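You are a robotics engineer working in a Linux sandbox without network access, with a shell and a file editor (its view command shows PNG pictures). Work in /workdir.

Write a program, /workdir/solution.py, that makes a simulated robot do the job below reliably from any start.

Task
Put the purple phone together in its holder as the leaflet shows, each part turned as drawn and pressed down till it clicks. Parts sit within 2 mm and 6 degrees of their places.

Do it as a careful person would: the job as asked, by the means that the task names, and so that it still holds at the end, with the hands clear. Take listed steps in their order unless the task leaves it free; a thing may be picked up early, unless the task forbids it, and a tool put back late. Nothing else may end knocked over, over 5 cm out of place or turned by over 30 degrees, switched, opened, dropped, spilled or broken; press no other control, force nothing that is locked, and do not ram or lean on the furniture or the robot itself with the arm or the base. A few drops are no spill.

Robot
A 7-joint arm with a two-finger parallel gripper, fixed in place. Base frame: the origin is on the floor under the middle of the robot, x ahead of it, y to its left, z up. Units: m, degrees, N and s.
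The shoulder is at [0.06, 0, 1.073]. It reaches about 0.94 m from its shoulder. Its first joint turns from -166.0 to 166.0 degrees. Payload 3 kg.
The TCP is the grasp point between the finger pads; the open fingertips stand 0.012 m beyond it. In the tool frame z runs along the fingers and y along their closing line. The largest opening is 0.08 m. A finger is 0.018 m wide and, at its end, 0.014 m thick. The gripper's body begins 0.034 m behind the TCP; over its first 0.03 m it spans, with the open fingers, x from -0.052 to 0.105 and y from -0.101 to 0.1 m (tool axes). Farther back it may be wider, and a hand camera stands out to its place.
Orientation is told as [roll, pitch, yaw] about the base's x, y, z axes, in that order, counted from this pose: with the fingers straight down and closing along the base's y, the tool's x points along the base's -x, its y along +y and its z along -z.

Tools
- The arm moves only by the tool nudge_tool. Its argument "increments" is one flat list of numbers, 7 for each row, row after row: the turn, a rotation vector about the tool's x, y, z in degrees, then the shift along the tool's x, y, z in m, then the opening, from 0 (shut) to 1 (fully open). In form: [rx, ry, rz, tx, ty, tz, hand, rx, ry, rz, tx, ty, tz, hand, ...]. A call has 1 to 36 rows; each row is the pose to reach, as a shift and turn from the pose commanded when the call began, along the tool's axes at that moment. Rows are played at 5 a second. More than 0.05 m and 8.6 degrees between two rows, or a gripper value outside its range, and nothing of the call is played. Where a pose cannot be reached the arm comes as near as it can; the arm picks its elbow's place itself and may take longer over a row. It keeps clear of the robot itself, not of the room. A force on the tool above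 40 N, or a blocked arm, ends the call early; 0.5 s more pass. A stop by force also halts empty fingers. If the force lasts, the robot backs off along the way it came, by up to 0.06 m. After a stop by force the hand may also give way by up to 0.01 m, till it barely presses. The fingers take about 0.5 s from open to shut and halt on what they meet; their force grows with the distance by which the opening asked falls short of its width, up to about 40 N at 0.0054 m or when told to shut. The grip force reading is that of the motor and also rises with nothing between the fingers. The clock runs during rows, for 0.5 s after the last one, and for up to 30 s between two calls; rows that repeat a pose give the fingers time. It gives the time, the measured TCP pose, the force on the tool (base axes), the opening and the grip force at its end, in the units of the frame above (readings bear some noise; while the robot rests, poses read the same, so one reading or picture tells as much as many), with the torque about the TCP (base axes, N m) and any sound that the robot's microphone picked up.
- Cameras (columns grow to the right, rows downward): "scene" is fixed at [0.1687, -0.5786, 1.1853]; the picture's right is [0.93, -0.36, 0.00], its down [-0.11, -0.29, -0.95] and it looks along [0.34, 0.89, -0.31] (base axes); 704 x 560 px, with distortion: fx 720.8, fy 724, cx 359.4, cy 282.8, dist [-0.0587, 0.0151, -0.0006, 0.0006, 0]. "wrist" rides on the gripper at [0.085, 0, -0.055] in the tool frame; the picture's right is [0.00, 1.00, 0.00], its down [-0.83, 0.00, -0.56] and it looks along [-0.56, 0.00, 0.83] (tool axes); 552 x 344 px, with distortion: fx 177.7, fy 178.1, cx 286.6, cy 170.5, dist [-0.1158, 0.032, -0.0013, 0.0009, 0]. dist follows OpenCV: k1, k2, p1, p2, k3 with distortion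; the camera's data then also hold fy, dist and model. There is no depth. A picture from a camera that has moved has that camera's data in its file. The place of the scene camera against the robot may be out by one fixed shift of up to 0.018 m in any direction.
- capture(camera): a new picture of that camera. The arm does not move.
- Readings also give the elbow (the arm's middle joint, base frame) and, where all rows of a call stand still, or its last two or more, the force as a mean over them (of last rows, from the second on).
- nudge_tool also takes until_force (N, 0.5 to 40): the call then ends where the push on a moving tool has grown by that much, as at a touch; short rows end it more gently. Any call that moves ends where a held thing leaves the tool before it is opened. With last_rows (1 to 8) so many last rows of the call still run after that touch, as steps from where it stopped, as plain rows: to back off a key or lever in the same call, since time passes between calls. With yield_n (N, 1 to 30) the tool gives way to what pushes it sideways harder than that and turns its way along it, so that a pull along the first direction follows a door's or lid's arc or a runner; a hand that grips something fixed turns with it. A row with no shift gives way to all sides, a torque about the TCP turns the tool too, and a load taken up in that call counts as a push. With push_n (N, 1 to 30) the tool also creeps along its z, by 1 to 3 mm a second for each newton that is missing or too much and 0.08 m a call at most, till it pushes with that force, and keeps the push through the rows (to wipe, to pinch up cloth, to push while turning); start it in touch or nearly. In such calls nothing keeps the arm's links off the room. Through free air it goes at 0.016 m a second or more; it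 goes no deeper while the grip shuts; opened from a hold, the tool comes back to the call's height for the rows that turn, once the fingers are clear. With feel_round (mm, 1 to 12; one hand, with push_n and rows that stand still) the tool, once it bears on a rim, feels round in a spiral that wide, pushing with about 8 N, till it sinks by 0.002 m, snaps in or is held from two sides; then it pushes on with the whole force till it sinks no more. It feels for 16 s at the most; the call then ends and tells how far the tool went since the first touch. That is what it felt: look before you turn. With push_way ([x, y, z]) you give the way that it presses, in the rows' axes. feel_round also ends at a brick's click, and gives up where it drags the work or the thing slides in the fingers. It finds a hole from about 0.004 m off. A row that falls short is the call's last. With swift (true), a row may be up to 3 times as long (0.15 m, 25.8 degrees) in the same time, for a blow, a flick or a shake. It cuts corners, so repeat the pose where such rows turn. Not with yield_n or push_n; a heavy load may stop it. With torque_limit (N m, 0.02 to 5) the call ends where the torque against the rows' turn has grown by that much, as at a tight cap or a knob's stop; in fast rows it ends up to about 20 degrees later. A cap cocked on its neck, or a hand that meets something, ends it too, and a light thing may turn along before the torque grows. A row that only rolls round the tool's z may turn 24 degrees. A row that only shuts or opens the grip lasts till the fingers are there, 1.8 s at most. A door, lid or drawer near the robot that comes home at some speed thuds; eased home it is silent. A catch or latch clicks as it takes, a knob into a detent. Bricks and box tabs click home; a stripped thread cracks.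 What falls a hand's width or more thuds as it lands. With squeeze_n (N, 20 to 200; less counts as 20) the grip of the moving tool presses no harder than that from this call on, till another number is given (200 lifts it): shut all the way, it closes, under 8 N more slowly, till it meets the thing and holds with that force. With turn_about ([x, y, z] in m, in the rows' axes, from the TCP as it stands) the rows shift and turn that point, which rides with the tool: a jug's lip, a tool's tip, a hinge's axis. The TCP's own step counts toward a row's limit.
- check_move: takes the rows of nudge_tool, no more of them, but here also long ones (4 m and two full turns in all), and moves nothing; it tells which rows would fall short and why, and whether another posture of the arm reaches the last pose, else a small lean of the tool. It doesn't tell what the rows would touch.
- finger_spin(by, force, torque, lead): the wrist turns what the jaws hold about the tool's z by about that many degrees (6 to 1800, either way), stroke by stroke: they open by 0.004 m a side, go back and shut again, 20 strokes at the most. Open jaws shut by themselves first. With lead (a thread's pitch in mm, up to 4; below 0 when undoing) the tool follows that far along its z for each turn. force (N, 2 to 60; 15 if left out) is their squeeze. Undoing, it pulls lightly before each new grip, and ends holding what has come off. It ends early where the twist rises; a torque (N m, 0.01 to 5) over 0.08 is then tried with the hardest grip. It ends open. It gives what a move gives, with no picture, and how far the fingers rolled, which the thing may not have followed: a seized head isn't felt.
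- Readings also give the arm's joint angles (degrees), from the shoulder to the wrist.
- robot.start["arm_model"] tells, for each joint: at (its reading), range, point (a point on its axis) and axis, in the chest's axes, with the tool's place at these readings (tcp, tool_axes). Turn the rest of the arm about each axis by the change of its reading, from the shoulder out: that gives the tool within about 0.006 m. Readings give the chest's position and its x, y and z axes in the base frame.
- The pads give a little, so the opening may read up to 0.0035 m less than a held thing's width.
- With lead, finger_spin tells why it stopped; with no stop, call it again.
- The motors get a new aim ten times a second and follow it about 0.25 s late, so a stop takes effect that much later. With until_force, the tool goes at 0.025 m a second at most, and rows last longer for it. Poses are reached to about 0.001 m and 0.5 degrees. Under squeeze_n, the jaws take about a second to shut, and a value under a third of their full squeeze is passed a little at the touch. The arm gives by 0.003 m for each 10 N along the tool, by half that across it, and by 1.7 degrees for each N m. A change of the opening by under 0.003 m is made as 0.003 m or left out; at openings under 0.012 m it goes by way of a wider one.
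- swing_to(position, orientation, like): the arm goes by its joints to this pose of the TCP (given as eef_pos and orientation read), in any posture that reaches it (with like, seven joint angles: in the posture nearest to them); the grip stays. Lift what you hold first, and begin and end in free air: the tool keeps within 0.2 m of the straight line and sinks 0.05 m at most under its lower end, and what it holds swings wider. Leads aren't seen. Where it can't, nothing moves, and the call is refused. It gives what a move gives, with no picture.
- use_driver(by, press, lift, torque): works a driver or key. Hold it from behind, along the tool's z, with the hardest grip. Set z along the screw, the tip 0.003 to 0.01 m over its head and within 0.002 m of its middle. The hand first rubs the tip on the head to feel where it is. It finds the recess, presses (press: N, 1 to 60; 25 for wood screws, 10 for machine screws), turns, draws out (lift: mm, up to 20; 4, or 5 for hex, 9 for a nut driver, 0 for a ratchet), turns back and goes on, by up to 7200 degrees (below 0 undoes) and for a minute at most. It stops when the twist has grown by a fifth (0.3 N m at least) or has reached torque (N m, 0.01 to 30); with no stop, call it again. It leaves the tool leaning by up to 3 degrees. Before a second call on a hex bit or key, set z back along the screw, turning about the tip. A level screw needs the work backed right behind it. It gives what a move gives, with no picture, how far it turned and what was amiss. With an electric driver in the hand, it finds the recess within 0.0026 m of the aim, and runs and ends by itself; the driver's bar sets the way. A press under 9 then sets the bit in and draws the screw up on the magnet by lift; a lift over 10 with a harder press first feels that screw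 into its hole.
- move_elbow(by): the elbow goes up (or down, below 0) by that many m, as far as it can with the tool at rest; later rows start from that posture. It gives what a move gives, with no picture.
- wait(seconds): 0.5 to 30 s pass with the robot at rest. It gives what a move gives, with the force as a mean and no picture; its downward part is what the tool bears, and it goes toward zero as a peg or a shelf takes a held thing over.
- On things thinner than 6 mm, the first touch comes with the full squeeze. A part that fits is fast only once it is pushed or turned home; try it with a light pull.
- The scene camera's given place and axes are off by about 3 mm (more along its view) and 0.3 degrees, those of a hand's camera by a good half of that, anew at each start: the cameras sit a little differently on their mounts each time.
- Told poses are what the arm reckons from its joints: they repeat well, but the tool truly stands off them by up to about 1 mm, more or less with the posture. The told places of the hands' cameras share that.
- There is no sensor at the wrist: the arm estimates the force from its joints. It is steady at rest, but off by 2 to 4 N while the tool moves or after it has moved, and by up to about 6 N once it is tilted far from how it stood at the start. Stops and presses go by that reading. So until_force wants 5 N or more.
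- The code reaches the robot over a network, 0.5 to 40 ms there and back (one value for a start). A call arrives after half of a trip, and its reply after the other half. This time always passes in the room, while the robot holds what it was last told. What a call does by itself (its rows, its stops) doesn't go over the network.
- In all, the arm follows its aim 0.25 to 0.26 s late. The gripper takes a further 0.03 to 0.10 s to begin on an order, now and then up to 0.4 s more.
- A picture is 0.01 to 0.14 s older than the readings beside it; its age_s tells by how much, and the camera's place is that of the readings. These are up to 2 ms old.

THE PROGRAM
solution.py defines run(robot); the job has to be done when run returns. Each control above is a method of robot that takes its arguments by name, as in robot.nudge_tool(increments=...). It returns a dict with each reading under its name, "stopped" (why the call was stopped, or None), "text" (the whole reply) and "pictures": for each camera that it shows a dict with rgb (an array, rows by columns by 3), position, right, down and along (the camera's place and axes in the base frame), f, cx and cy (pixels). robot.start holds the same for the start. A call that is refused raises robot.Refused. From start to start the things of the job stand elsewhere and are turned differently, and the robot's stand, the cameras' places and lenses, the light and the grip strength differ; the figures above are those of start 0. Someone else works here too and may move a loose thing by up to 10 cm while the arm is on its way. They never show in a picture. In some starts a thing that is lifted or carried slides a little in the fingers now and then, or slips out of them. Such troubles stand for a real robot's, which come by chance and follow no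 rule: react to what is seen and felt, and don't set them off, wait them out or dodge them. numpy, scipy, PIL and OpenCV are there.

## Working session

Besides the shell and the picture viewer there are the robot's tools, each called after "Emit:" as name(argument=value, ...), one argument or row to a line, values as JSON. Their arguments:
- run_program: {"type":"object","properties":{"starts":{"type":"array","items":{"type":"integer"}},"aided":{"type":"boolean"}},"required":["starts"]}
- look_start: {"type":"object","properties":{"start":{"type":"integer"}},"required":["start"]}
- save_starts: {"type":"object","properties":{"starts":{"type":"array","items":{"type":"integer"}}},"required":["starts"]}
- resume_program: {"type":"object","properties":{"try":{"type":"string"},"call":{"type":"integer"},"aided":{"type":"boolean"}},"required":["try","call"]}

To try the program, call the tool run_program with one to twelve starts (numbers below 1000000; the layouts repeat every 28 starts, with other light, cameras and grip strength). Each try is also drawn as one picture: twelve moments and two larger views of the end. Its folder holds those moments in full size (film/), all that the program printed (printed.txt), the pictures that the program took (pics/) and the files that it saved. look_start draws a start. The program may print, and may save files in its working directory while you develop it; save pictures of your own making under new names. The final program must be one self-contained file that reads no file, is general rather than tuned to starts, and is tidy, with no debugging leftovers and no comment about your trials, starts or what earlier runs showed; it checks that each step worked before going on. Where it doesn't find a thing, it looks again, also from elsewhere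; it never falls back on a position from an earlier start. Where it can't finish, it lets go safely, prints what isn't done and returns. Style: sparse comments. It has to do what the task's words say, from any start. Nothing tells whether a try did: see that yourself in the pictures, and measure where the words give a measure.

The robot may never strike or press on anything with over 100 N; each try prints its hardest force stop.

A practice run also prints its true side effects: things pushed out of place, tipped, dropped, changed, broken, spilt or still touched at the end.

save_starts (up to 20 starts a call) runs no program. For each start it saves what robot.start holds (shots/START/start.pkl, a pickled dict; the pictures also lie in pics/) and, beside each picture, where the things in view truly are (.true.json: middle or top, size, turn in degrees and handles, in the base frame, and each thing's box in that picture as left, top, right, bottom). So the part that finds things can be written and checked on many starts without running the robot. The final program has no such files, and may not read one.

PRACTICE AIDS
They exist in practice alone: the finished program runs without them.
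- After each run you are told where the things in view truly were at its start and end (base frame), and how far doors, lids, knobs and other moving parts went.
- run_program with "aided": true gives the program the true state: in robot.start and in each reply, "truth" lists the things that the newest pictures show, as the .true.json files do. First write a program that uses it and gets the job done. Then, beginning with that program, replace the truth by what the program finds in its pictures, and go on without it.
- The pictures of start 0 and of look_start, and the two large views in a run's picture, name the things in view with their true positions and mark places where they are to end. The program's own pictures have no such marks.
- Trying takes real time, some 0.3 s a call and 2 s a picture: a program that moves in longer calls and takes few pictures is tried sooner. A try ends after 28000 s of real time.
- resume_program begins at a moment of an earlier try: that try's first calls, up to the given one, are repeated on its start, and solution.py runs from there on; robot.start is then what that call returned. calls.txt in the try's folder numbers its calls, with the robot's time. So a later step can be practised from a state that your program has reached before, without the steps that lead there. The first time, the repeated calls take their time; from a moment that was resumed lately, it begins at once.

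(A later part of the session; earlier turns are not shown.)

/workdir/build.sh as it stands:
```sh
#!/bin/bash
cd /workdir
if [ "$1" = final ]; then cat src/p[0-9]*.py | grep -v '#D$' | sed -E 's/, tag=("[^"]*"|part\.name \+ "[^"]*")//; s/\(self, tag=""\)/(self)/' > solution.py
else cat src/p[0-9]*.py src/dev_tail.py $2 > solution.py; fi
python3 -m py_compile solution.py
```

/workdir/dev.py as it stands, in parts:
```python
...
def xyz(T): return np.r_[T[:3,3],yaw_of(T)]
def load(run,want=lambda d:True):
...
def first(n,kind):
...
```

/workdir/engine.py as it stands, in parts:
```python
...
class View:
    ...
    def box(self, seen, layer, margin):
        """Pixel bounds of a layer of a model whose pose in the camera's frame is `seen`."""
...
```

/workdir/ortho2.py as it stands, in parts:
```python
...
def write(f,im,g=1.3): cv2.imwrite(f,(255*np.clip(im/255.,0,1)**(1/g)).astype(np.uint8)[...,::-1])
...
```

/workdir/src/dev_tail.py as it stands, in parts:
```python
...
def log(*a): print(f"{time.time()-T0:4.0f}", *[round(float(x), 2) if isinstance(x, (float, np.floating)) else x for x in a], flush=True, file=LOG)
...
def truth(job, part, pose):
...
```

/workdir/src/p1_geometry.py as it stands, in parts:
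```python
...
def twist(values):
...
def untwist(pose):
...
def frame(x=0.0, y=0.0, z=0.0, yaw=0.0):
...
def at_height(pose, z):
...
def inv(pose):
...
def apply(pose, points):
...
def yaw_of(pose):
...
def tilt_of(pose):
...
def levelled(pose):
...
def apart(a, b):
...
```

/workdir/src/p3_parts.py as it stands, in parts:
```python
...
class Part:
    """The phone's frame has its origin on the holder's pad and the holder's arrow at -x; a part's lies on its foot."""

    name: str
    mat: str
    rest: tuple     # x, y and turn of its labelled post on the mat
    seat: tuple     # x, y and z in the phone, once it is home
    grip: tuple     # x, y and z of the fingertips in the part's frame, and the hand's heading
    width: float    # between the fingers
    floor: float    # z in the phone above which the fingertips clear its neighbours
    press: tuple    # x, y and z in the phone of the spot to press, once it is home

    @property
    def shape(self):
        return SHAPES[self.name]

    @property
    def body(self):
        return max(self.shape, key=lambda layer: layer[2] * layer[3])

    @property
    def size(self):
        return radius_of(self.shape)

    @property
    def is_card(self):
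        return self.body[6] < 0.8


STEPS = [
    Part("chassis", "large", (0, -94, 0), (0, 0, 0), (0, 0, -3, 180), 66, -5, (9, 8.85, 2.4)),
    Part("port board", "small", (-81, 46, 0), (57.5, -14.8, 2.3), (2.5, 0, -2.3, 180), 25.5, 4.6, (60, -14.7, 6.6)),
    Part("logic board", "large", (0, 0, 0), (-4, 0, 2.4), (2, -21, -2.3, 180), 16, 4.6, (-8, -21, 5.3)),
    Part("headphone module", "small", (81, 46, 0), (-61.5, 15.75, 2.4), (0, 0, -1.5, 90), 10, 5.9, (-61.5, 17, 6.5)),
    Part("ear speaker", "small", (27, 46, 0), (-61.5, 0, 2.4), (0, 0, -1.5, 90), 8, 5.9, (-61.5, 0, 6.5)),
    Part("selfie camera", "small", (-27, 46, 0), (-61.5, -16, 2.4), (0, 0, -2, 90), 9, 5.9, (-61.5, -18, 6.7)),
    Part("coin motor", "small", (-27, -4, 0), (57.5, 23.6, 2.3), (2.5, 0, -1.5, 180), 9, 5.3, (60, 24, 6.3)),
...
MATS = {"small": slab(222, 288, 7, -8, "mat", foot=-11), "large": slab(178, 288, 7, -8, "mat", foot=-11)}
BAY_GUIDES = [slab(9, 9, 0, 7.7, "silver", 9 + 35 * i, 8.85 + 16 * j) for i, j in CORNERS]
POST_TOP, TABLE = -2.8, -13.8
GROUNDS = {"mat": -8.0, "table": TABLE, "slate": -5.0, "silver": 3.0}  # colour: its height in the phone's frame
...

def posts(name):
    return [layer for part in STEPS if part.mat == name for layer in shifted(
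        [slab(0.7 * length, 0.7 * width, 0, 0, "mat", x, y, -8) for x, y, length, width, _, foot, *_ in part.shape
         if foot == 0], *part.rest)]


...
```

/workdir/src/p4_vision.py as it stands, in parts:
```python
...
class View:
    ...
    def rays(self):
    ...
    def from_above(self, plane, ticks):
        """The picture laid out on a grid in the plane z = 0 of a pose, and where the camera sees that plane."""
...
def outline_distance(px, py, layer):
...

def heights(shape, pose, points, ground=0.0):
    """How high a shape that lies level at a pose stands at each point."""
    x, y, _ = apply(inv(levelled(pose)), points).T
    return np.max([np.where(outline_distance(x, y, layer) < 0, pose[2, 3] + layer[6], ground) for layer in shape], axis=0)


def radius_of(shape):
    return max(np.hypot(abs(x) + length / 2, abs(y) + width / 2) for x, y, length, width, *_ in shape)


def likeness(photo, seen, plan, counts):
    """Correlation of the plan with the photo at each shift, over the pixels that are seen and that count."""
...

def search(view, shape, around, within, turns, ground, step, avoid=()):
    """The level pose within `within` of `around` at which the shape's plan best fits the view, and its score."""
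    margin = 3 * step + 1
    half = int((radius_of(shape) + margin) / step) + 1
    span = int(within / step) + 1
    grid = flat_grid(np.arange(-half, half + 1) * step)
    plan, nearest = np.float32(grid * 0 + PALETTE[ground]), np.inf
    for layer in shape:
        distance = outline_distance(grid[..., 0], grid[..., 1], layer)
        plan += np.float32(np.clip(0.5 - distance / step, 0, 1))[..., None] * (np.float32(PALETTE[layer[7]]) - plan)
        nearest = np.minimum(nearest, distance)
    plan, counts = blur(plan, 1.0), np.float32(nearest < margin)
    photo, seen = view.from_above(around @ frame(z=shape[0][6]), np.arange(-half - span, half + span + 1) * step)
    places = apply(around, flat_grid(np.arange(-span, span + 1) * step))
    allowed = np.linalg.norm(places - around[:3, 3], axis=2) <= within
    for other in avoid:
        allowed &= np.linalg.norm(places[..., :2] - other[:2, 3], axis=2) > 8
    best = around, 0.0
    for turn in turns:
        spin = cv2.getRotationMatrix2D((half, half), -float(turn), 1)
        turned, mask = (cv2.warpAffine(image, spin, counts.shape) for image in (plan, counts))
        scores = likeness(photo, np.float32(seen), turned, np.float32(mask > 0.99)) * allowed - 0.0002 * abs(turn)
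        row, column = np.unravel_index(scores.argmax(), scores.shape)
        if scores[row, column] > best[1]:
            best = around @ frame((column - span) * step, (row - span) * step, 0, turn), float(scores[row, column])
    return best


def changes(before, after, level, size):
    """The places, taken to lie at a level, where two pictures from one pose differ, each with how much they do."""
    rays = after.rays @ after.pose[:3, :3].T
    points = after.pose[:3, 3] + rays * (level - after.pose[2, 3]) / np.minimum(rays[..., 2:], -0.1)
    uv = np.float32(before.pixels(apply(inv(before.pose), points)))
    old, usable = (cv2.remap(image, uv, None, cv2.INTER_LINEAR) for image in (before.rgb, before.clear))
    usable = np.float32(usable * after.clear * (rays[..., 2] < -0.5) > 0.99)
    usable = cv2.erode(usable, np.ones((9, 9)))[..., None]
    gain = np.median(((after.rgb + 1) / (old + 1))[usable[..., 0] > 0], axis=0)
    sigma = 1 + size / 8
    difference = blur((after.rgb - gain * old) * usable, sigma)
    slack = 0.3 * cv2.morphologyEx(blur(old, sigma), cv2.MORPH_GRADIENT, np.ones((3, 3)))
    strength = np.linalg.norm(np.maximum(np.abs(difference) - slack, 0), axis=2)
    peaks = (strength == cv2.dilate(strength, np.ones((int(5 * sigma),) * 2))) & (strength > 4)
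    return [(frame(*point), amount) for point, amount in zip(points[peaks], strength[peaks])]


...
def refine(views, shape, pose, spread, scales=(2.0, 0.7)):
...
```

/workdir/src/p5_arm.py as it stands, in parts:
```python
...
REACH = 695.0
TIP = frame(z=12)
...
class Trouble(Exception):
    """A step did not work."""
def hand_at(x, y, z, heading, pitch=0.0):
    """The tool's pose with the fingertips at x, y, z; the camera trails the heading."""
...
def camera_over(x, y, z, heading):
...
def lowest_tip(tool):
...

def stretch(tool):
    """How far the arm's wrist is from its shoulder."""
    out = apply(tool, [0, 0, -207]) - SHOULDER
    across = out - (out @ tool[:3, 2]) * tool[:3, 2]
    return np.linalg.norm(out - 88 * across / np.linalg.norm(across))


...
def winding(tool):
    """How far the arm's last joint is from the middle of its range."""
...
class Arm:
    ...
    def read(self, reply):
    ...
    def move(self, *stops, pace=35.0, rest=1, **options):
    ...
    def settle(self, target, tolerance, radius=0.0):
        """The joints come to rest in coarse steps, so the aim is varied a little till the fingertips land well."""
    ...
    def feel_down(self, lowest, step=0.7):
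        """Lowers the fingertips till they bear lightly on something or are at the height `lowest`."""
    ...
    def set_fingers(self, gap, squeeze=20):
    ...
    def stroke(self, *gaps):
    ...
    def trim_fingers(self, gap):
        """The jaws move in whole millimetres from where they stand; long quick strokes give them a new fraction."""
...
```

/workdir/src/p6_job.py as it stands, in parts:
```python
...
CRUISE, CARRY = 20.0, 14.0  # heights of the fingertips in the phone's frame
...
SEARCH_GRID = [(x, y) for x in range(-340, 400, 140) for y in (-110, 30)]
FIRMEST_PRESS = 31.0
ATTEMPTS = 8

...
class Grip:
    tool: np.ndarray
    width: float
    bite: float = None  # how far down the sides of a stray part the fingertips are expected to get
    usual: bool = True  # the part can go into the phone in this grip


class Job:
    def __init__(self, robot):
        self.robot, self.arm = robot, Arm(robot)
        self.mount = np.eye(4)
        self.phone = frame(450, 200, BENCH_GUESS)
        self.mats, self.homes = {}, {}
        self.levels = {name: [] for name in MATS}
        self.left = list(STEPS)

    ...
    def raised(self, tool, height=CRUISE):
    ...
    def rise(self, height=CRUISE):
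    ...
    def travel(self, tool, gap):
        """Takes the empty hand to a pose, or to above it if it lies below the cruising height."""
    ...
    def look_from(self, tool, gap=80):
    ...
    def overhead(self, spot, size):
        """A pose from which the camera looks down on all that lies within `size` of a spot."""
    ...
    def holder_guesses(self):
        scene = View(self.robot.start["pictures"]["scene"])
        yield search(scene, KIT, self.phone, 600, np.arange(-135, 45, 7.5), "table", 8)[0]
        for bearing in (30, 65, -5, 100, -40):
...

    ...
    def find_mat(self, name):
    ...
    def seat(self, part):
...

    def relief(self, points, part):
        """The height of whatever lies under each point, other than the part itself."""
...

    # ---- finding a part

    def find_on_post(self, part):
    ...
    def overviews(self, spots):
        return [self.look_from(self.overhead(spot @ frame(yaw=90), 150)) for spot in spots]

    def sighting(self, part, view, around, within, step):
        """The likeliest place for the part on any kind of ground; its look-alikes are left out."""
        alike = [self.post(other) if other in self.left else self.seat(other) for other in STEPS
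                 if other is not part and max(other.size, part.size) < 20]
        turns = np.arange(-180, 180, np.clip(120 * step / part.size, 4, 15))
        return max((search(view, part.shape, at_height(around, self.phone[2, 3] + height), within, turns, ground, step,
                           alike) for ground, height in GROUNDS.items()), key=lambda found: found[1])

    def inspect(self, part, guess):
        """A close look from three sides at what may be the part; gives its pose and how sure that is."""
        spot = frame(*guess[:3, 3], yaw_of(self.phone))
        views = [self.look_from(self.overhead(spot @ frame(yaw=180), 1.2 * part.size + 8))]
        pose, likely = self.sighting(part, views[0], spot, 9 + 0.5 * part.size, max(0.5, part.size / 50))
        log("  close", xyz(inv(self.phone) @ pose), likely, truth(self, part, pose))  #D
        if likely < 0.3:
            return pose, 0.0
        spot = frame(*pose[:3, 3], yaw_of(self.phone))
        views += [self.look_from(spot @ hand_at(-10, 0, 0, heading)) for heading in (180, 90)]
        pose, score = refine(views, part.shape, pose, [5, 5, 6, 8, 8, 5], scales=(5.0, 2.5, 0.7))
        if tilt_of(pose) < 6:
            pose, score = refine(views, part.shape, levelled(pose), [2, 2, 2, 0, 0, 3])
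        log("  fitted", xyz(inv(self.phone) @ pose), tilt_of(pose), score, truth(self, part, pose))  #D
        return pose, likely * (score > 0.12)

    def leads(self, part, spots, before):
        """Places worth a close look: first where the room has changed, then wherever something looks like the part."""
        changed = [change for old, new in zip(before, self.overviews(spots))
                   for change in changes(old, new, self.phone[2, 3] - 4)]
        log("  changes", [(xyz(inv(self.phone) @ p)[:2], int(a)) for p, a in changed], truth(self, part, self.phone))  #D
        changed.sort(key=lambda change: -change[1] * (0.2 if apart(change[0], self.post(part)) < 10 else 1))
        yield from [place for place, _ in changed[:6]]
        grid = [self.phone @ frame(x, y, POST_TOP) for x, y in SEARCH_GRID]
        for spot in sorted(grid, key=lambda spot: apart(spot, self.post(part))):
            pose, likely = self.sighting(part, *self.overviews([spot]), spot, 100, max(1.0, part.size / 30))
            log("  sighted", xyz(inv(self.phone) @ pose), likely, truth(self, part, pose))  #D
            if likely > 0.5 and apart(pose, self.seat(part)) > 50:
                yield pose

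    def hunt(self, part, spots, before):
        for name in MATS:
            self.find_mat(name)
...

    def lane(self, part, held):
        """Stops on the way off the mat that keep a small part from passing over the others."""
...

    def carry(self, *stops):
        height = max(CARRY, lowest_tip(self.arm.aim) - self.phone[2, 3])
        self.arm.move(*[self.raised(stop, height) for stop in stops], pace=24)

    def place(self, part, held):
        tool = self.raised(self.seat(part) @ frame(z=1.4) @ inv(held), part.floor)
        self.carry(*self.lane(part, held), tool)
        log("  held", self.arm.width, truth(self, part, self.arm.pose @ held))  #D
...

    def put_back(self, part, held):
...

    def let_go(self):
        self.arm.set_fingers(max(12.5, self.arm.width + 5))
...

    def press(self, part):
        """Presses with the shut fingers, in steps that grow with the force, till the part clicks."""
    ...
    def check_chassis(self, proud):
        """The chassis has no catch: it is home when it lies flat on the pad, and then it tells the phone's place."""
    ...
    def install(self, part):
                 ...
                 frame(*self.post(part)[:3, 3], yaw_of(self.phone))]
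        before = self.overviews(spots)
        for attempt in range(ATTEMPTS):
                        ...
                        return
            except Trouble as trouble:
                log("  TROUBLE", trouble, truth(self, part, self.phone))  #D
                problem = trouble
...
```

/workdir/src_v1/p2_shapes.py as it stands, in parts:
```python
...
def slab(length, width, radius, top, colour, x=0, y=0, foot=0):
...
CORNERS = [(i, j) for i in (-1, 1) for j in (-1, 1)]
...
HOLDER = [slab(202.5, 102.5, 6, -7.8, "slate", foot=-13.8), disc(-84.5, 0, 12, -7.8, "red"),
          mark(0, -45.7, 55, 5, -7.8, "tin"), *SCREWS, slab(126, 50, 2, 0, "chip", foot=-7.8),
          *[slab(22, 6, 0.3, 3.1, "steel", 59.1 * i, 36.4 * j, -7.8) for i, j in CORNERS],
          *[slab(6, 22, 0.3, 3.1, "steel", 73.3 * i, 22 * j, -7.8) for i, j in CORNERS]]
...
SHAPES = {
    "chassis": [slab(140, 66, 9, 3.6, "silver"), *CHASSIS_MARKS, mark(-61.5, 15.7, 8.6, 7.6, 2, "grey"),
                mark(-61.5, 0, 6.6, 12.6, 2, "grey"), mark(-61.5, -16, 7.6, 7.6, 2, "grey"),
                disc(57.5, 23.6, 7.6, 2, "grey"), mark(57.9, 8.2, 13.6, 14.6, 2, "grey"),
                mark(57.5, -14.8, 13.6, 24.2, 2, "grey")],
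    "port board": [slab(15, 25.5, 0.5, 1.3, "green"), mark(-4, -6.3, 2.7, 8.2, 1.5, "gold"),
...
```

View /workdir/tmp/sheet.png

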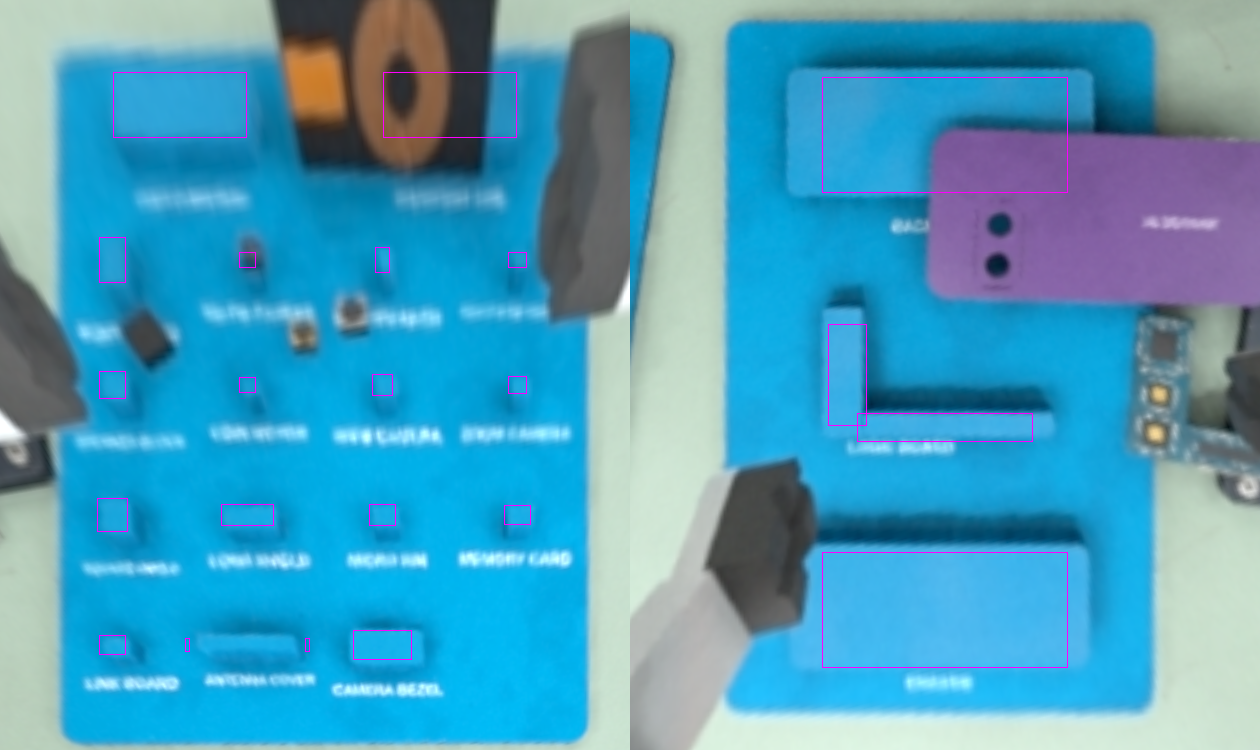

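```bash
cd /workdir && cp -r src src_v2 && python3 - <<'E'
p='src/p3_parts.py'; s=open(p).read()
s=s.replace('''    press: tuple    # x, y and z in the phone of the spot to press, once it is home

    @property
    def shape(self):
        return SHAPES[self.name]
''','''    press: tuple    # x, y and z in the phone of the spot to press, once it is home
    tumbled: list = None  # its shape while it does not lie right side up

    @property
    def shape(self):
        return self.tumbled or SHAPES[self.name]
''')
s=s.replace('''        return self.body[6] < 0.8
''','''        return self.body[6] < 0.8

    @property
    def attitudes(self):
        """The part right side up and, if it is small enough to tumble, upside down and on a side."""
        _, _, length, width, radius, _, top, colour = self.body
        boxes = [(length, width, radius, top), (length, top, 0.3, width), (top, width, 0.3, length)]
        return [self] + [replace(self, tumbled=[slab(*box, colour)]) for box in boxes
                         if self.size < 30 and min(box[:2]) > 2.9 and box[3] < 20]
''')
a=s.index('def posts('); b=s.index('KIT =')
s=s[:a]+'''def post_under(part):
    layers = [layer for layer in part.shape if layer[5] == 0 or layer is part.body]
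    return [slab(a - inset, b - inset, 0, foot, "mat", x, y, -8) for x, y, a, b, _, foot, *_ in layers
            if (inset := max(min(a, b) / 4, 2.5)) < min(a, b)]


'''+s[b:]
open(p,'w').write(s)

p='src/p4_vision.py'; s=open(p).read()
a=s.index('def heights('); b=s.index('def radius_of(')
s=s[:a]+s[b:]
s=s.replace('''def search(view, shape, around, within, turns, ground, step, avoid=()):
    """The level pose within `within` of `around` at which the shape's plan best fits the view, and its score."""
    margin = 3 * step + 1
    half = int((radius_of(shape) + margin) / step) + 1''','''def search(views, shape, around, within, turns, ground, step, avoid=(), margin=None):
    """The level pose within `within` of `around` at which the shape's plan best fits the views, and its score."""
    margin = margin or 3 * step + 1
    half = int((radius_of(shape) + abs(margin)) / step) + 1''')
s=s.replace('''    photo, seen = view.from_above(around @ frame(z=shape[0][6]), np.arange(-half - span, half + span + 1) * step)
''','''    photos = [view.from_above(around @ frame(z=shape[0][6]), np.arange(-half - span, half + span + 1) * step)
              for view in views]
''')
s=s.replace('''        scores = likeness(photo, np.float32(seen), turned, np.float32(mask > 0.99)) * allowed - 0.0002 * abs(turn)
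''','''        scores = [likeness(photo, np.float32(seen), turned, np.float32(mask > 0.99)) for photo, seen in photos]
        scores = np.mean(scores, axis=0) * allowed - 0.0002 * abs(turn)
''')
s=s.replace('''    strength = np.linalg.norm(np.maximum(np.abs(difference) - slack, 0), axis=2)
''','''    strength = np.linalg.norm(np.maximum(np.abs(difference) - slack, 0), axis=2) / np.linalg.norm(rays, axis=2) * -rays[..., 2]
''').replace("(strength > 4)","(strength > 10)")
s+='''

class Relief:
    """The height of the room on a grid of millimetres, from shapes that lie level at their poses."""

    def __init__(self, things, table):
        self.grid = np.full((2400, 2400), table, np.float32)
        layers = [(pose[2, 3] + top, apply(pose, [(x + i * a / 2, y + i * j * b / 2, 0) for i, j in CORNERS]))
                  for pose, shape in things for x, y, a, b, _, _, top, _ in shape]
        for top, corners in sorted(layers, key=lambda layer: layer[0]):
            cv2.fillConvexPoly(self.grid, np.int32(np.round(corners[:, :2])) + 1200, float(top))

    def under(self, points):
        cells = np.int32(np.round(points[..., :2])) + 1200
        return self.grid[cells[..., 1], cells[..., 0]]

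    def clearance(self, points):
        return (points[..., 2] - self.under(points)).min()
'''
open(p,'w').write(s)

p='src/p6_job.py'; s=open(p).read()
s=s.replace('search(scene,','search([scene],').replace('search(view,','search([view],')
a=s.index('    def relief('); b=s.index('    # ---- finding a part')
s=s[:a]+'''    def relief(self):
        """All that stands on the table, other than the part whose turn it is."""
        things = [(pose, [MATS[name]]) for name, pose in self.mats.items()] + [(self.phone, HOLDER)]
        things += [(self.post(part), post_under(part)) for part in STEPS]
        things += [(self.post(part), part.shape) for part in self.left[1:]]
        things += [(self.seat(part), part.shape) for part in STEPS if part not in self.left]
        things += [(self.phone, BAY_GUIDES)] * (STEPS[0] not in self.left)
        return Relief(things, self.phone[2, 3] + TABLE)

'''+s[b:]
a=s.index('    def sighting('); b=s.index('    def lane(')
s=s[:a]+'''    def sighting(self, part, view, around, within, step):
        """The likeliest place for the part on any kind of ground; its look-alikes are left out."""
        alike = [self.post(other) if other in self.left else self.seat(other) for other in STEPS
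                 if other.name != part.name and max(other.size, part.size) < 20]
        turns = np.arange(-180, 180, np.clip(120 * step / part.size, 4, 15))
        return max(((*search([view], part.shape, at_height(around, self.phone[2, 3] + height), within, turns, ground,
                             step, alike), ground) for ground, height in GROUNDS.items()), key=lambda found: found[1])

    def locate(self, part, views, guess, ground, step):
        """Settles the height and tilt of a sighted part from several views; gives its pose and how sure that is."""
        pose, likely = max((search(views, part.shape, at_height(guess, self.phone[2, 3] + height), 8 + part.size / 8,
                                   (-5, 0, 5), ground, step) for height in np.arange(TABLE, 12, 2)),
                           key=lambda found: found[1])
        pose, score = refine(views, part.shape, pose, [3, 3, 3, 8, 8, 5], scales=(4.0, 2.0, 0.7))
        if tilt_of(pose) < 6:
            pose, score = refine(views, part.shape, levelled(pose), [2, 2, 2, 0, 0, 3])
        likely = search(views, part.shape, pose, 1, (0,), ground, step)[1]
        face = search(views, part.shape, pose, 1, (0,), ground, step, margin=-1.2)[1]
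        buried = self.relief().clearance(apply(pose, [(*part.body[:2], 0)])) < -3.5
        log("    locate", part.tumbled and part.body[2:7], xyz(inv(self.phone) @ pose), tilt_of(pose), ground, "L", likely, "F", face, "S", score, buried, truth(self, part, pose))  #D
        return pose, (likely + 0.2 * (0.25 if part.tumbled else face)) * (score > 0.1 and not buried)

    def inspect(self, part, guess):
        """A close look from three sides at what may be the part; gives how it lies, its pose and how sure that is."""
        spot, step = frame(*guess[:3, 3], yaw_of(self.phone)), max(0.5, part.size / 50)
        views = [self.look_from(self.overhead(spot @ frame(yaw=180), 1.5 * part.size + 12))]
        found = [(lying, *self.sighting(lying, views[0], spot, 9 + 0.9 * part.size, step)) for lying in part.attitudes]
        _, pose, best, _ = max(found, key=lambda sighting: sighting[2])
        log("  close", xyz(inv(self.phone) @ pose), [round(f[2], 2) for f in found], truth(self, part, pose))  #D
        if best < 0.3:
            return part, pose, 0.0
        spot = frame(*pose[:3, 3], yaw_of(self.phone))
        views += [self.look_from(spot @ frame(yaw=heading) @ camera_over(-55 - 0.5 * part.size, 0, 0.7 * part.size, 0))
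                  for heading in (135, 45)]
        result = max(((lying, *self.locate(lying, views, pose, ground, step)) for lying, pose, likely, ground in found
                      if likely > best - 0.2), key=lambda located: located[2])
        log("  fitted", bool(result[0].tumbled), xyz(inv(self.phone) @ result[1]), tilt_of(result[1]), result[2], truth(self, part, result[1]))  #D
        return result

    def leads(self, part, spots, before):
        """Places worth a close look: first where the room has changed, then wherever something looks like the part."""
        post = self.post(part)
        changed = [change for old, new in zip(before, self.overviews(spots))
                   for change in changes(old, new, self.phone[2, 3] - 4, part.size)]
        changed.sort(key=lambda change: -change[1] * (0.3 if apart(change[0], post) < 5 + part.size else 1))
        log("  changes", [(xyz(inv(self.phone) @ p)[:2], int(a)) for p, a in changed[:5]], truth(self, part, self.phone))  #D
        yield from [place for place, _ in changed[:8]] + [post]
        grid = [self.phone @ frame(x, y, POST_TOP) for x, y in SEARCH_GRID]
        for spot in sorted(grid, key=lambda spot: apart(spot, post)):
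            pose, likely, _ = self.sighting(part, *self.overviews([spot]), spot, 100, max(1.0, part.size / 30))
            log("  sighted", xyz(inv(self.phone) @ pose), likely, truth(self, part, pose))  #D
            if likely > 0.5 and apart(pose, self.phone) > 80:
                yield pose

    def hunt(self, part, spots, before):
        for name in MATS:
            self.find_mat(name)
        found, tried = [], []
        for lead in self.leads(part, spots, before):
            if all(apart(lead, other) > 8 + 0.6 * part.size for other in tried):
                tried.append(lead)
                lying, pose, score = self.inspect(part, lead)
                found.append((lying, pose, score - 0.05 * min(len(found), 2)))
                lying, pose, score = max(found, key=lambda result: result[2])
                if score > max(0.6 - 0.07 * len(found), 0.35):
                    return lying, pose
        raise Trouble(f"the {part.name} was not found")

    # ---- handling a part

    def usual_grip(self, part, pose):
        """The hand upright if the arm reaches that far, else leaning as little as will do."""
        x, y, z, heading = part.grip
        leeway = 33 if part.width > 60 else 0
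        tools = [pose @ hand_at(x - leeway * pitch / 24, y, z, heading, pitch)
                 for pitch in sorted(range(-24, 25, 3), key=abs)]
        return min(tools, key=lambda tool: max(stretch(tool), REACH))

    def grip_choices(self, part, pose):
        """Ways to stand the fingers astride a stray part, level with its top, each with what speaks against it."""
        x, y, *sides, _, _, top, _ = part.body
        if tilt_of(pose) < 1 and not part.tumbled:
            yield frame(z=top - part.grip[2]) @ self.usual_grip(part, pose), part.width, 0.0
        for heading in (0, 90, 180, 270):
            length, width = sides[::-1] if heading % 180 else sides
            most = min(length / 2 + 4.5, 36)
            for shift in np.linspace(-most, most, 15) if width < 70 else ():
                spot = pose @ frame(x, y, top, heading) @ frame(shift)
                spot = levelled(spot) @ frame(z=-shift * spot[2, 0] * (abs(shift) > length / 2 - 4) / 2)
                roll = np.clip(np.degrees(np.arcsin((pose @ frame(yaw=heading))[2, 1])), -14, 14)
                for share in (0, 0.4, 0.7, 1) if abs(roll) > 4 else (0,):
                    tool = spot @ twist([0, 0, 0, share * roll, 0, 0]) @ hand_at(0, 0, 0, 0, -18 * bool(part.tumbled))
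                    yield tool, width, 0.6 + (shift / most) ** 2

    def free_grip(self, part, pose, relief, daring=0.0):
        """The grip on a stray part in which the fingers reach furthest down its sides; `daring` varies the choice."""
        best, best_score, itself = None, -np.inf, Relief([(levelled(pose), part.shape)], 0)
        for tool, width, cost in self.grip_choices(part, pose):
            soles, wide_soles = (apply(tool, sole_points(width + 5, margin)) for margin in (1.2, 4))
            if abs(winding(tool)) > 135 or stretch(tool) > REACH + 5 or itself.under(soles).max() > 0:
                continue
            sink = width / 2 * abs((inv(tool) @ pose)[1, 2])
            wanted = min(max(part.body[6] + 2, 3.1), 6, 15 - 2 * sink)
            bite, safe_bite = (min(relief.clearance(points) - sink, wanted) for points in (soles, wide_soles))
            score = min(bite, 3) + 0.3 * np.clip(safe_bite, 0, 3) - cost - 0.1 * sink + daring * self.arm.dice.random()
            if score > best_score and bite > (1.7 if part.is_card else 0.7):
                best_score = score
                best = Grip(tool @ frame(z=bite + sink), width, bite + 2 * sink, bite < wanted, cost == 0)
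        return best

    def pick(self, part, pose, grip):
        """Grips the part and lifts it; returns its pose in the tool's frame."""
        arm = self.arm
        above = grip.tool @ frame(z=-grip.depth - 1.5) if grip.depth else grip.tool
        self.travel(grip.tool @ frame(z=-20) if grip.depth else above, round(grip.width) + 5)
        gently = 11 <= grip.width < 30 and not grip.grounded
        if gently:
            arm.trim_fingers(grip.width + 5.27)
        if grip.depth:
            arm.move(above, pace=3, until_force=8)
        arm.settle(above, 0.4)
        if grip.depth:
            gently &= not arm.feel_down(lowest_tip(grip.tool) + (-2 if grip.grounded else 0.4))
            log("  felt", lowest_tip(arm.pose) - lowest_tip(grip.tool), gently)  #D
            if lowest_tip(arm.pose) > lowest_tip(above) - 1:
                raise Trouble(f"the fingers do not get down beside the {part.name}")
        # A thin part is easily kicked over, so the jaws first stop just short of it.
        if gently:
            arm.stroke(arm.width - 5)
        w1 = arm.width  #D
        arm.set_fingers(0)
        log("  gripped", grip.width, arm.width, w1, truth(self, part, pose))  #D
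        if not -2.6 - 0.004 * tilt_of(pose) * grip.width < arm.width - grip.width < 1.5:
            raise Trouble(f"the {part.name} is not held by its sides")
        held = inv(arm.pose) @ levelled(pose)
        held[1, 3] = (inv(grip.tool) @ pose)[1, 3]
        self.rise(CARRY + part.size * np.sin(np.radians(tilt_of(pose))))
        return held

'''+s[b:]
a=s.index('    def lane('); b=s.index('    def carry(')
s=s[:a]+'''    def route(self, part, held):
        """Stops that keep a small part over clear ground: between the posts, then along the front of the holder."""
        if part.size > 30:
            return []
        mat, (x, y, turn), stops = self.mats[part.mat], part.rest, []
        round_front = part.seat[0] < 40 and not part.is_card
        if apart(self.arm.aim @ held, self.post(part)) < 10 and (x > -60 or round_front):
            lane = min(y + 26, 21)
            way_out = next((row for row in (21, -30) if row <= lane + 1 and (
                not round_front or (inv(self.phone) @ mat @ frame(-120, row))[1, 3] < -65)), -82)
            column = min(x - 15, -54)
            stops = [mat @ frame(*place, 0, turn) for place in (
                (x - 15, lane), (column, lane), (column, way_out), (-125 if round_front else -100, way_out))]
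        if round_front and apart(self.arm.aim @ held, self.seat(part)) > 90:
            stops.append(self.phone @ frame(part.seat[0], -80))
        return [stop @ inv(held) for stop in stops]

'''+s[b:]
s=s.replace('self.lane(part, held)','self.route(part, held)')
s=s.replace('''        self.arm.move(*[self.raised(stop, height) for stop in stops], pace=24)''','''        self.arm.move(*[frame(z=self.phone[2, 3] + height - lowest_tip(stop)) @ stop for stop in stops], pace=24)''')
s=s.replace('''    def let_go(self):''','''    def turn_over(self, part):
        """Tips the hand on its side just above a clear spot, so that the part rolls over as it is let go."""
        spot = self.mats["small"] @ frame(0, 20) if part.is_card else self.phone @ frame(55, -105, TABLE)
        upright, tipped, low = (spot @ hand_at(0, 0, z, 160, pitch) for z, pitch in ((70, 0), (90, 80), (51, 80)))
        self.carry(upright)
        self.arm.move(upright, tipped)
        try:
            self.arm.move(low, pace=5, touching=True, until_force=10)
            self.arm.set_fingers(self.arm.width + 12)
        finally:
            self.arm.move(tipped, upright, pace=15)
        log("  turned over", truth(self, part, self.phone))  #D

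    def let_go(self):''')
a=s.index('    tool: np.ndarray\n    width'); b=s.index('class Job:')
s=s[:a]+'''    tool: np.ndarray
    width: float
    depth: float = 0.0      # how far the fingertips feel their way down beside a stray part
    grounded: bool = False  # they will meet the ground there
    usual: bool = True      # the part can go into the phone in this grip


'''+s[b:]
a=s.index('        before = self.overviews(spots)'); b=s.index('            except Trouble as trouble:\n                log("  TROUBLE"')
s=s[:a]+'''        before, on_post = self.overviews(spots), True
        for attempt in range(ATTEMPTS):
            try:
                lying, pose = part, self.find_on_post(part) if on_post else None
                on_post = False
                if pose is not None:
                    grip = Grip(self.usual_grip(part, pose), part.width)
                else:
                    lying, pose = self.hunt(part, spots, before)
                    grip = self.free_grip(lying, pose, self.relief(), 0.7 * min(max(attempt - 1, 0), 3))
                    if grip is None:
                        raise Trouble(f"there is no room for the fingers beside the {part.name}")
                    log("  free grip", untwist(inv(pose) @ grip.tool @ TIP @ twist([0, 0, 0, 0, 180, 0])), grip.width, grip.depth, grip.grounded, "U" * grip.usual)  #D
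                held = self.pick(lying, pose, grip)
                if lying.tumbled:
                    self.turn_over(part)
                elif not grip.usual:
                    self.put_back(part, held)
                    on_post = True
                else:
                    self.place(part, held)
                    if self.arm.clicks == clicks:
                        proud = self.press(part)
                        if part is STEPS[0] and self.check_chassis(proud):
                            return
'''+s[b:]
s=s.replace('''        return [self.look_from(self.overhead(spot @ frame(yaw=90), 150)) for spot in spots]''','''        return [self.look_from(self.overhead(spot @ frame(-0, -25, 0, 90), 150)) for spot in spots]''').replace('frame(-0, -25','frame(0, -25')
open(p,'w').write(s)

p='src/p5_arm.py'; s=open(p).read()
s=s.replace('''def stretch(tool):''','''def sole_points(opening, margin):
    """Points in the tool's frame that cover the ends of both fingers, and a margin round them."""
    across = np.linspace(opening / 2 - 1, opening / 2 + 14.5 + margin, 9)
    return np.array([(x, side * y, 12) for x in np.linspace(-9 - margin, 9 + margin, 11) for y in across
                     for side in (-1, 1)])


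def stretch(tool):''')
open(p,'w').write(s)
E
grep -n "posts(" src/*.py; cat > a.py <<'E'
from dev import *
for p in STEPS: print(p.name, [np.round(l[2:4],1).tolist()+[l[6]] for l in post_under(p)], len(p.attitudes))
E
python3 a.py | head -30
```

```text
chassis [[123.5, 49.5, 0]] 1
port board [[11.2, 21.8, 0]] 2
logic board [[16.5, 52.5, 0], [96.0, 12.0, 0]] 1
headphone module [[7.5, 6.5, 0]] 4
ear speaker [[5.4, 11.4, 0]] 4
selfie camera [[6.4, 6.4, 0]] 4
coin motor [[6.5, 6.5, 0]] 4
speaker block [[11.2, 12.2, 0]] 4
square shield [[12.8, 14.8, 0]] 2
zoom camera [[7.4, 7.4, 0]] 4
wide camera [[9.0, 9.0, 0]] 4
memory card [[12.2, 8.2, 0]] 2
micro sim [[12.0, 9.0, 0]] 2
long shield [[27.0, 9.0, 0]] 2
link board [[12.2, 8.2, 0]] 2
pouch battery [[66.2, 28.2, 0]] 1
antenna cover [[5.1, 47.5, 4.5]] 3
charging coil [[66.2, 28.2, 0]] 1
back shell [[123.7, 49.6, 0]] 1
camera bezel [[12.8, 28.8, 0]] 2
```

```bash
cd /workdir && python3 - <<'E'
p='src/p6_job.py'; s=open(p).read()
a=s.index('                spot = pose @ frame(x, y, top, heading) @ frame(shift)'); b=s.index('            score = min(bite, 3)')
s=s[:a]+'''                inner = np.clip(shift, 2 - length / 2, length / 2 - 2)
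                spot = levelled(pose @ frame(x, y, top, heading) @ frame(inner)) @ frame(shift - inner)
                cost = 0.6 + (shift / most) ** 2
                roll = np.clip(np.degrees(np.arcsin((pose @ frame(yaw=heading))[2, 1])), -14, 14)
                for share in (0, 0.4, 0.7, 1) if abs(roll) > 4 else (0,):
                    yield spot @ twist([0, 0, 0, share * roll, 0, 0]) @ hand_at(0, 0, 0, 0), width, cost
                if part.tumbled:  # a hand that leans back now can turn the part further
                    yield spot @ hand_at(0, 0, 0, 0, -12) @ frame(-4), width, cost - 2

    def free_grip(self, part, pose, relief, daring=0.0):
        """The grip on a stray part in which the fingers reach furthest down its sides; `daring` varies the choice."""
        best, best_score = None, -np.inf
        for tool, width, cost in self.grip_choices(part, pose):
            soles, wide_soles = (apply(tool, sole_points(width + 5, margin)) for margin in (1.2, 4))
            x, y, _ = apply(inv(pose), soles).T
            if abs(winding(tool)) > 135 or stretch(tool) > REACH + 5 or any(
                    outline_distance(x, y, layer).min() < 0 for layer in part.shape if layer[5] == 0):
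                continue
            sink = width / 2 * abs((inv(tool) @ pose)[1, 2])
            wanted = min(part.body[6] - part.grip[2], 15 - 2 * sink)
            bite, safe_bite = (min(relief.clearance(points) - sink, wanted) for points in (soles, wide_soles))
'''+s[b:]
s=s.replace("((70, 0), (90, 80), (51, 80))","((70, 0), (90, 85), (56, 85))")
s=s.replace("if lowest_tip(arm.pose) > lowest_tip(above) - 1:","if lowest_tip(arm.pose) - lowest_tip(grip.tool) > max(2.5, grip.depth / 2):")
s=s.replace("ATTEMPTS = 8","ATTEMPTS = 12")
open(p,'w').write(s)
E
cat > x18.py <<'E'

_carry=Job.carry; DROPPED=set(); RNG=[]; FLIP=0.25
_place=Job.place
def place(self,part,held):
    if not RNG: RNG.append(np.random.default_rng(int(self.mats["small"][0,3]*1000)))
    if part.name not in DROPPED and not part.is_card:
        DROPPED.add(part.name)
        if part.size<30 and RNG[0].random()<FLIP: self.turn_over(part); raise Trouble("INJECTED flip")
        INJECT.update(drop=RNG[0].uniform(0,.9),width=self.arm.width)
    _place(self,part,held)
Job.place=place
_install=Job.install
def install(self,part):
    try: _install(self,part)
    except Trouble as e:
        log("  GIVEUP",e)
        if part.name in("chassis","logic board"): raise
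Job.install=install
ATTEMPTS=7
SEARCH_GRID=[]
E
./build.sh dev x18.py
cat > a.py <<'E'
# offline smoke test of locate/free_grip on stored pictures
from dev import *
def log(*a): print(*[round(float(x),2) if isinstance(x,(float,np.floating)) else x for x in a])
def truth(*a): return ''
vs=load('037_start9',first(3,'inspect')); J=Job.__new__(Job); v=vs[0]; J.phone,J.mats,J.homes,J.left=v.phone,v.mats,{},list(STEPS)
class A: dice=np.random.default_rng(0)
J.arm=A; p=STEPS[0]; t=time.time()
pose,l,g=J.sighting(p,v,v.phone@frame(-80,-50),9+.9*p.size,p.size/50); print(xyz(inv(v.phone)@pose),l,g,time.time()-t)
pose,l=J.locate(p,vs,pose,g,p.size/50); print(time.time()-t)
G=J.free_grip(p,pose,J.relief()); print(untwist(inv(pose) @ G.tool @ TIP @ twist([0, 0, 0, 0, 180, 0])),G.width,G.depth,G.grounded,time.time()-t)
E
python3 a.py
```

```text
[-98.57 -62.38  -5.     0.  ] 0.7658438682556152 slate 6.477979421615601Traceback (most recent call last):
  File "/workdir/a.py", line 9, in <module>
    pose,l=J.locate(p,vs,pose,g,p.size/50); print(time.time()-t)
           ~~~~~~~~^^^^^^^^^^^^^^^^^^^^^^^
  File "/workdir/src/p6_job.py", line 182, in locate
    log("    locate", part.tumbled and part.body[2:7], xyz(inv(self.phone) @ pose), tilt_of(pose), ground, "L", likely, "F", face, "S", score, buried, truth(self, part, pose))  #D
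    ^^^
NameError: name 'log' is not defined
```

```bash
cd /workdir && cat >> dev.py <<'E'
def log(*a): print(*[round(float(x),2) if isinstance(x,(float,np.floating)) else x for x in a])
def truth(*a): return ''
def job(v,name):
    J=Job.__new__(Job); J.phone,J.mats,J.homes,J.left=v.phone,v.mats,{},STEPS[[p.name for p in STEPS].index(name):]
    class A: dice=np.random.default_rng(0)
    J.arm=A; return J
E
sed -i '/^def log\|^def truth/d' a.py; python3 a.py
```

```text
[-98.57 -62.38  -5.     0.  ] 0.7658438682556152 slate 6.497942924499512
    locate None [-95.93 -64.18  -0.29   0.07] 16.51 slate L 0.76 F 0.83 S 0.46 False 
10.79037356376648
[ -4.83  -0.18  -1.28  -5.82   3.29 179.81] 66 6.096655269451071 True 10.825907468795776
```

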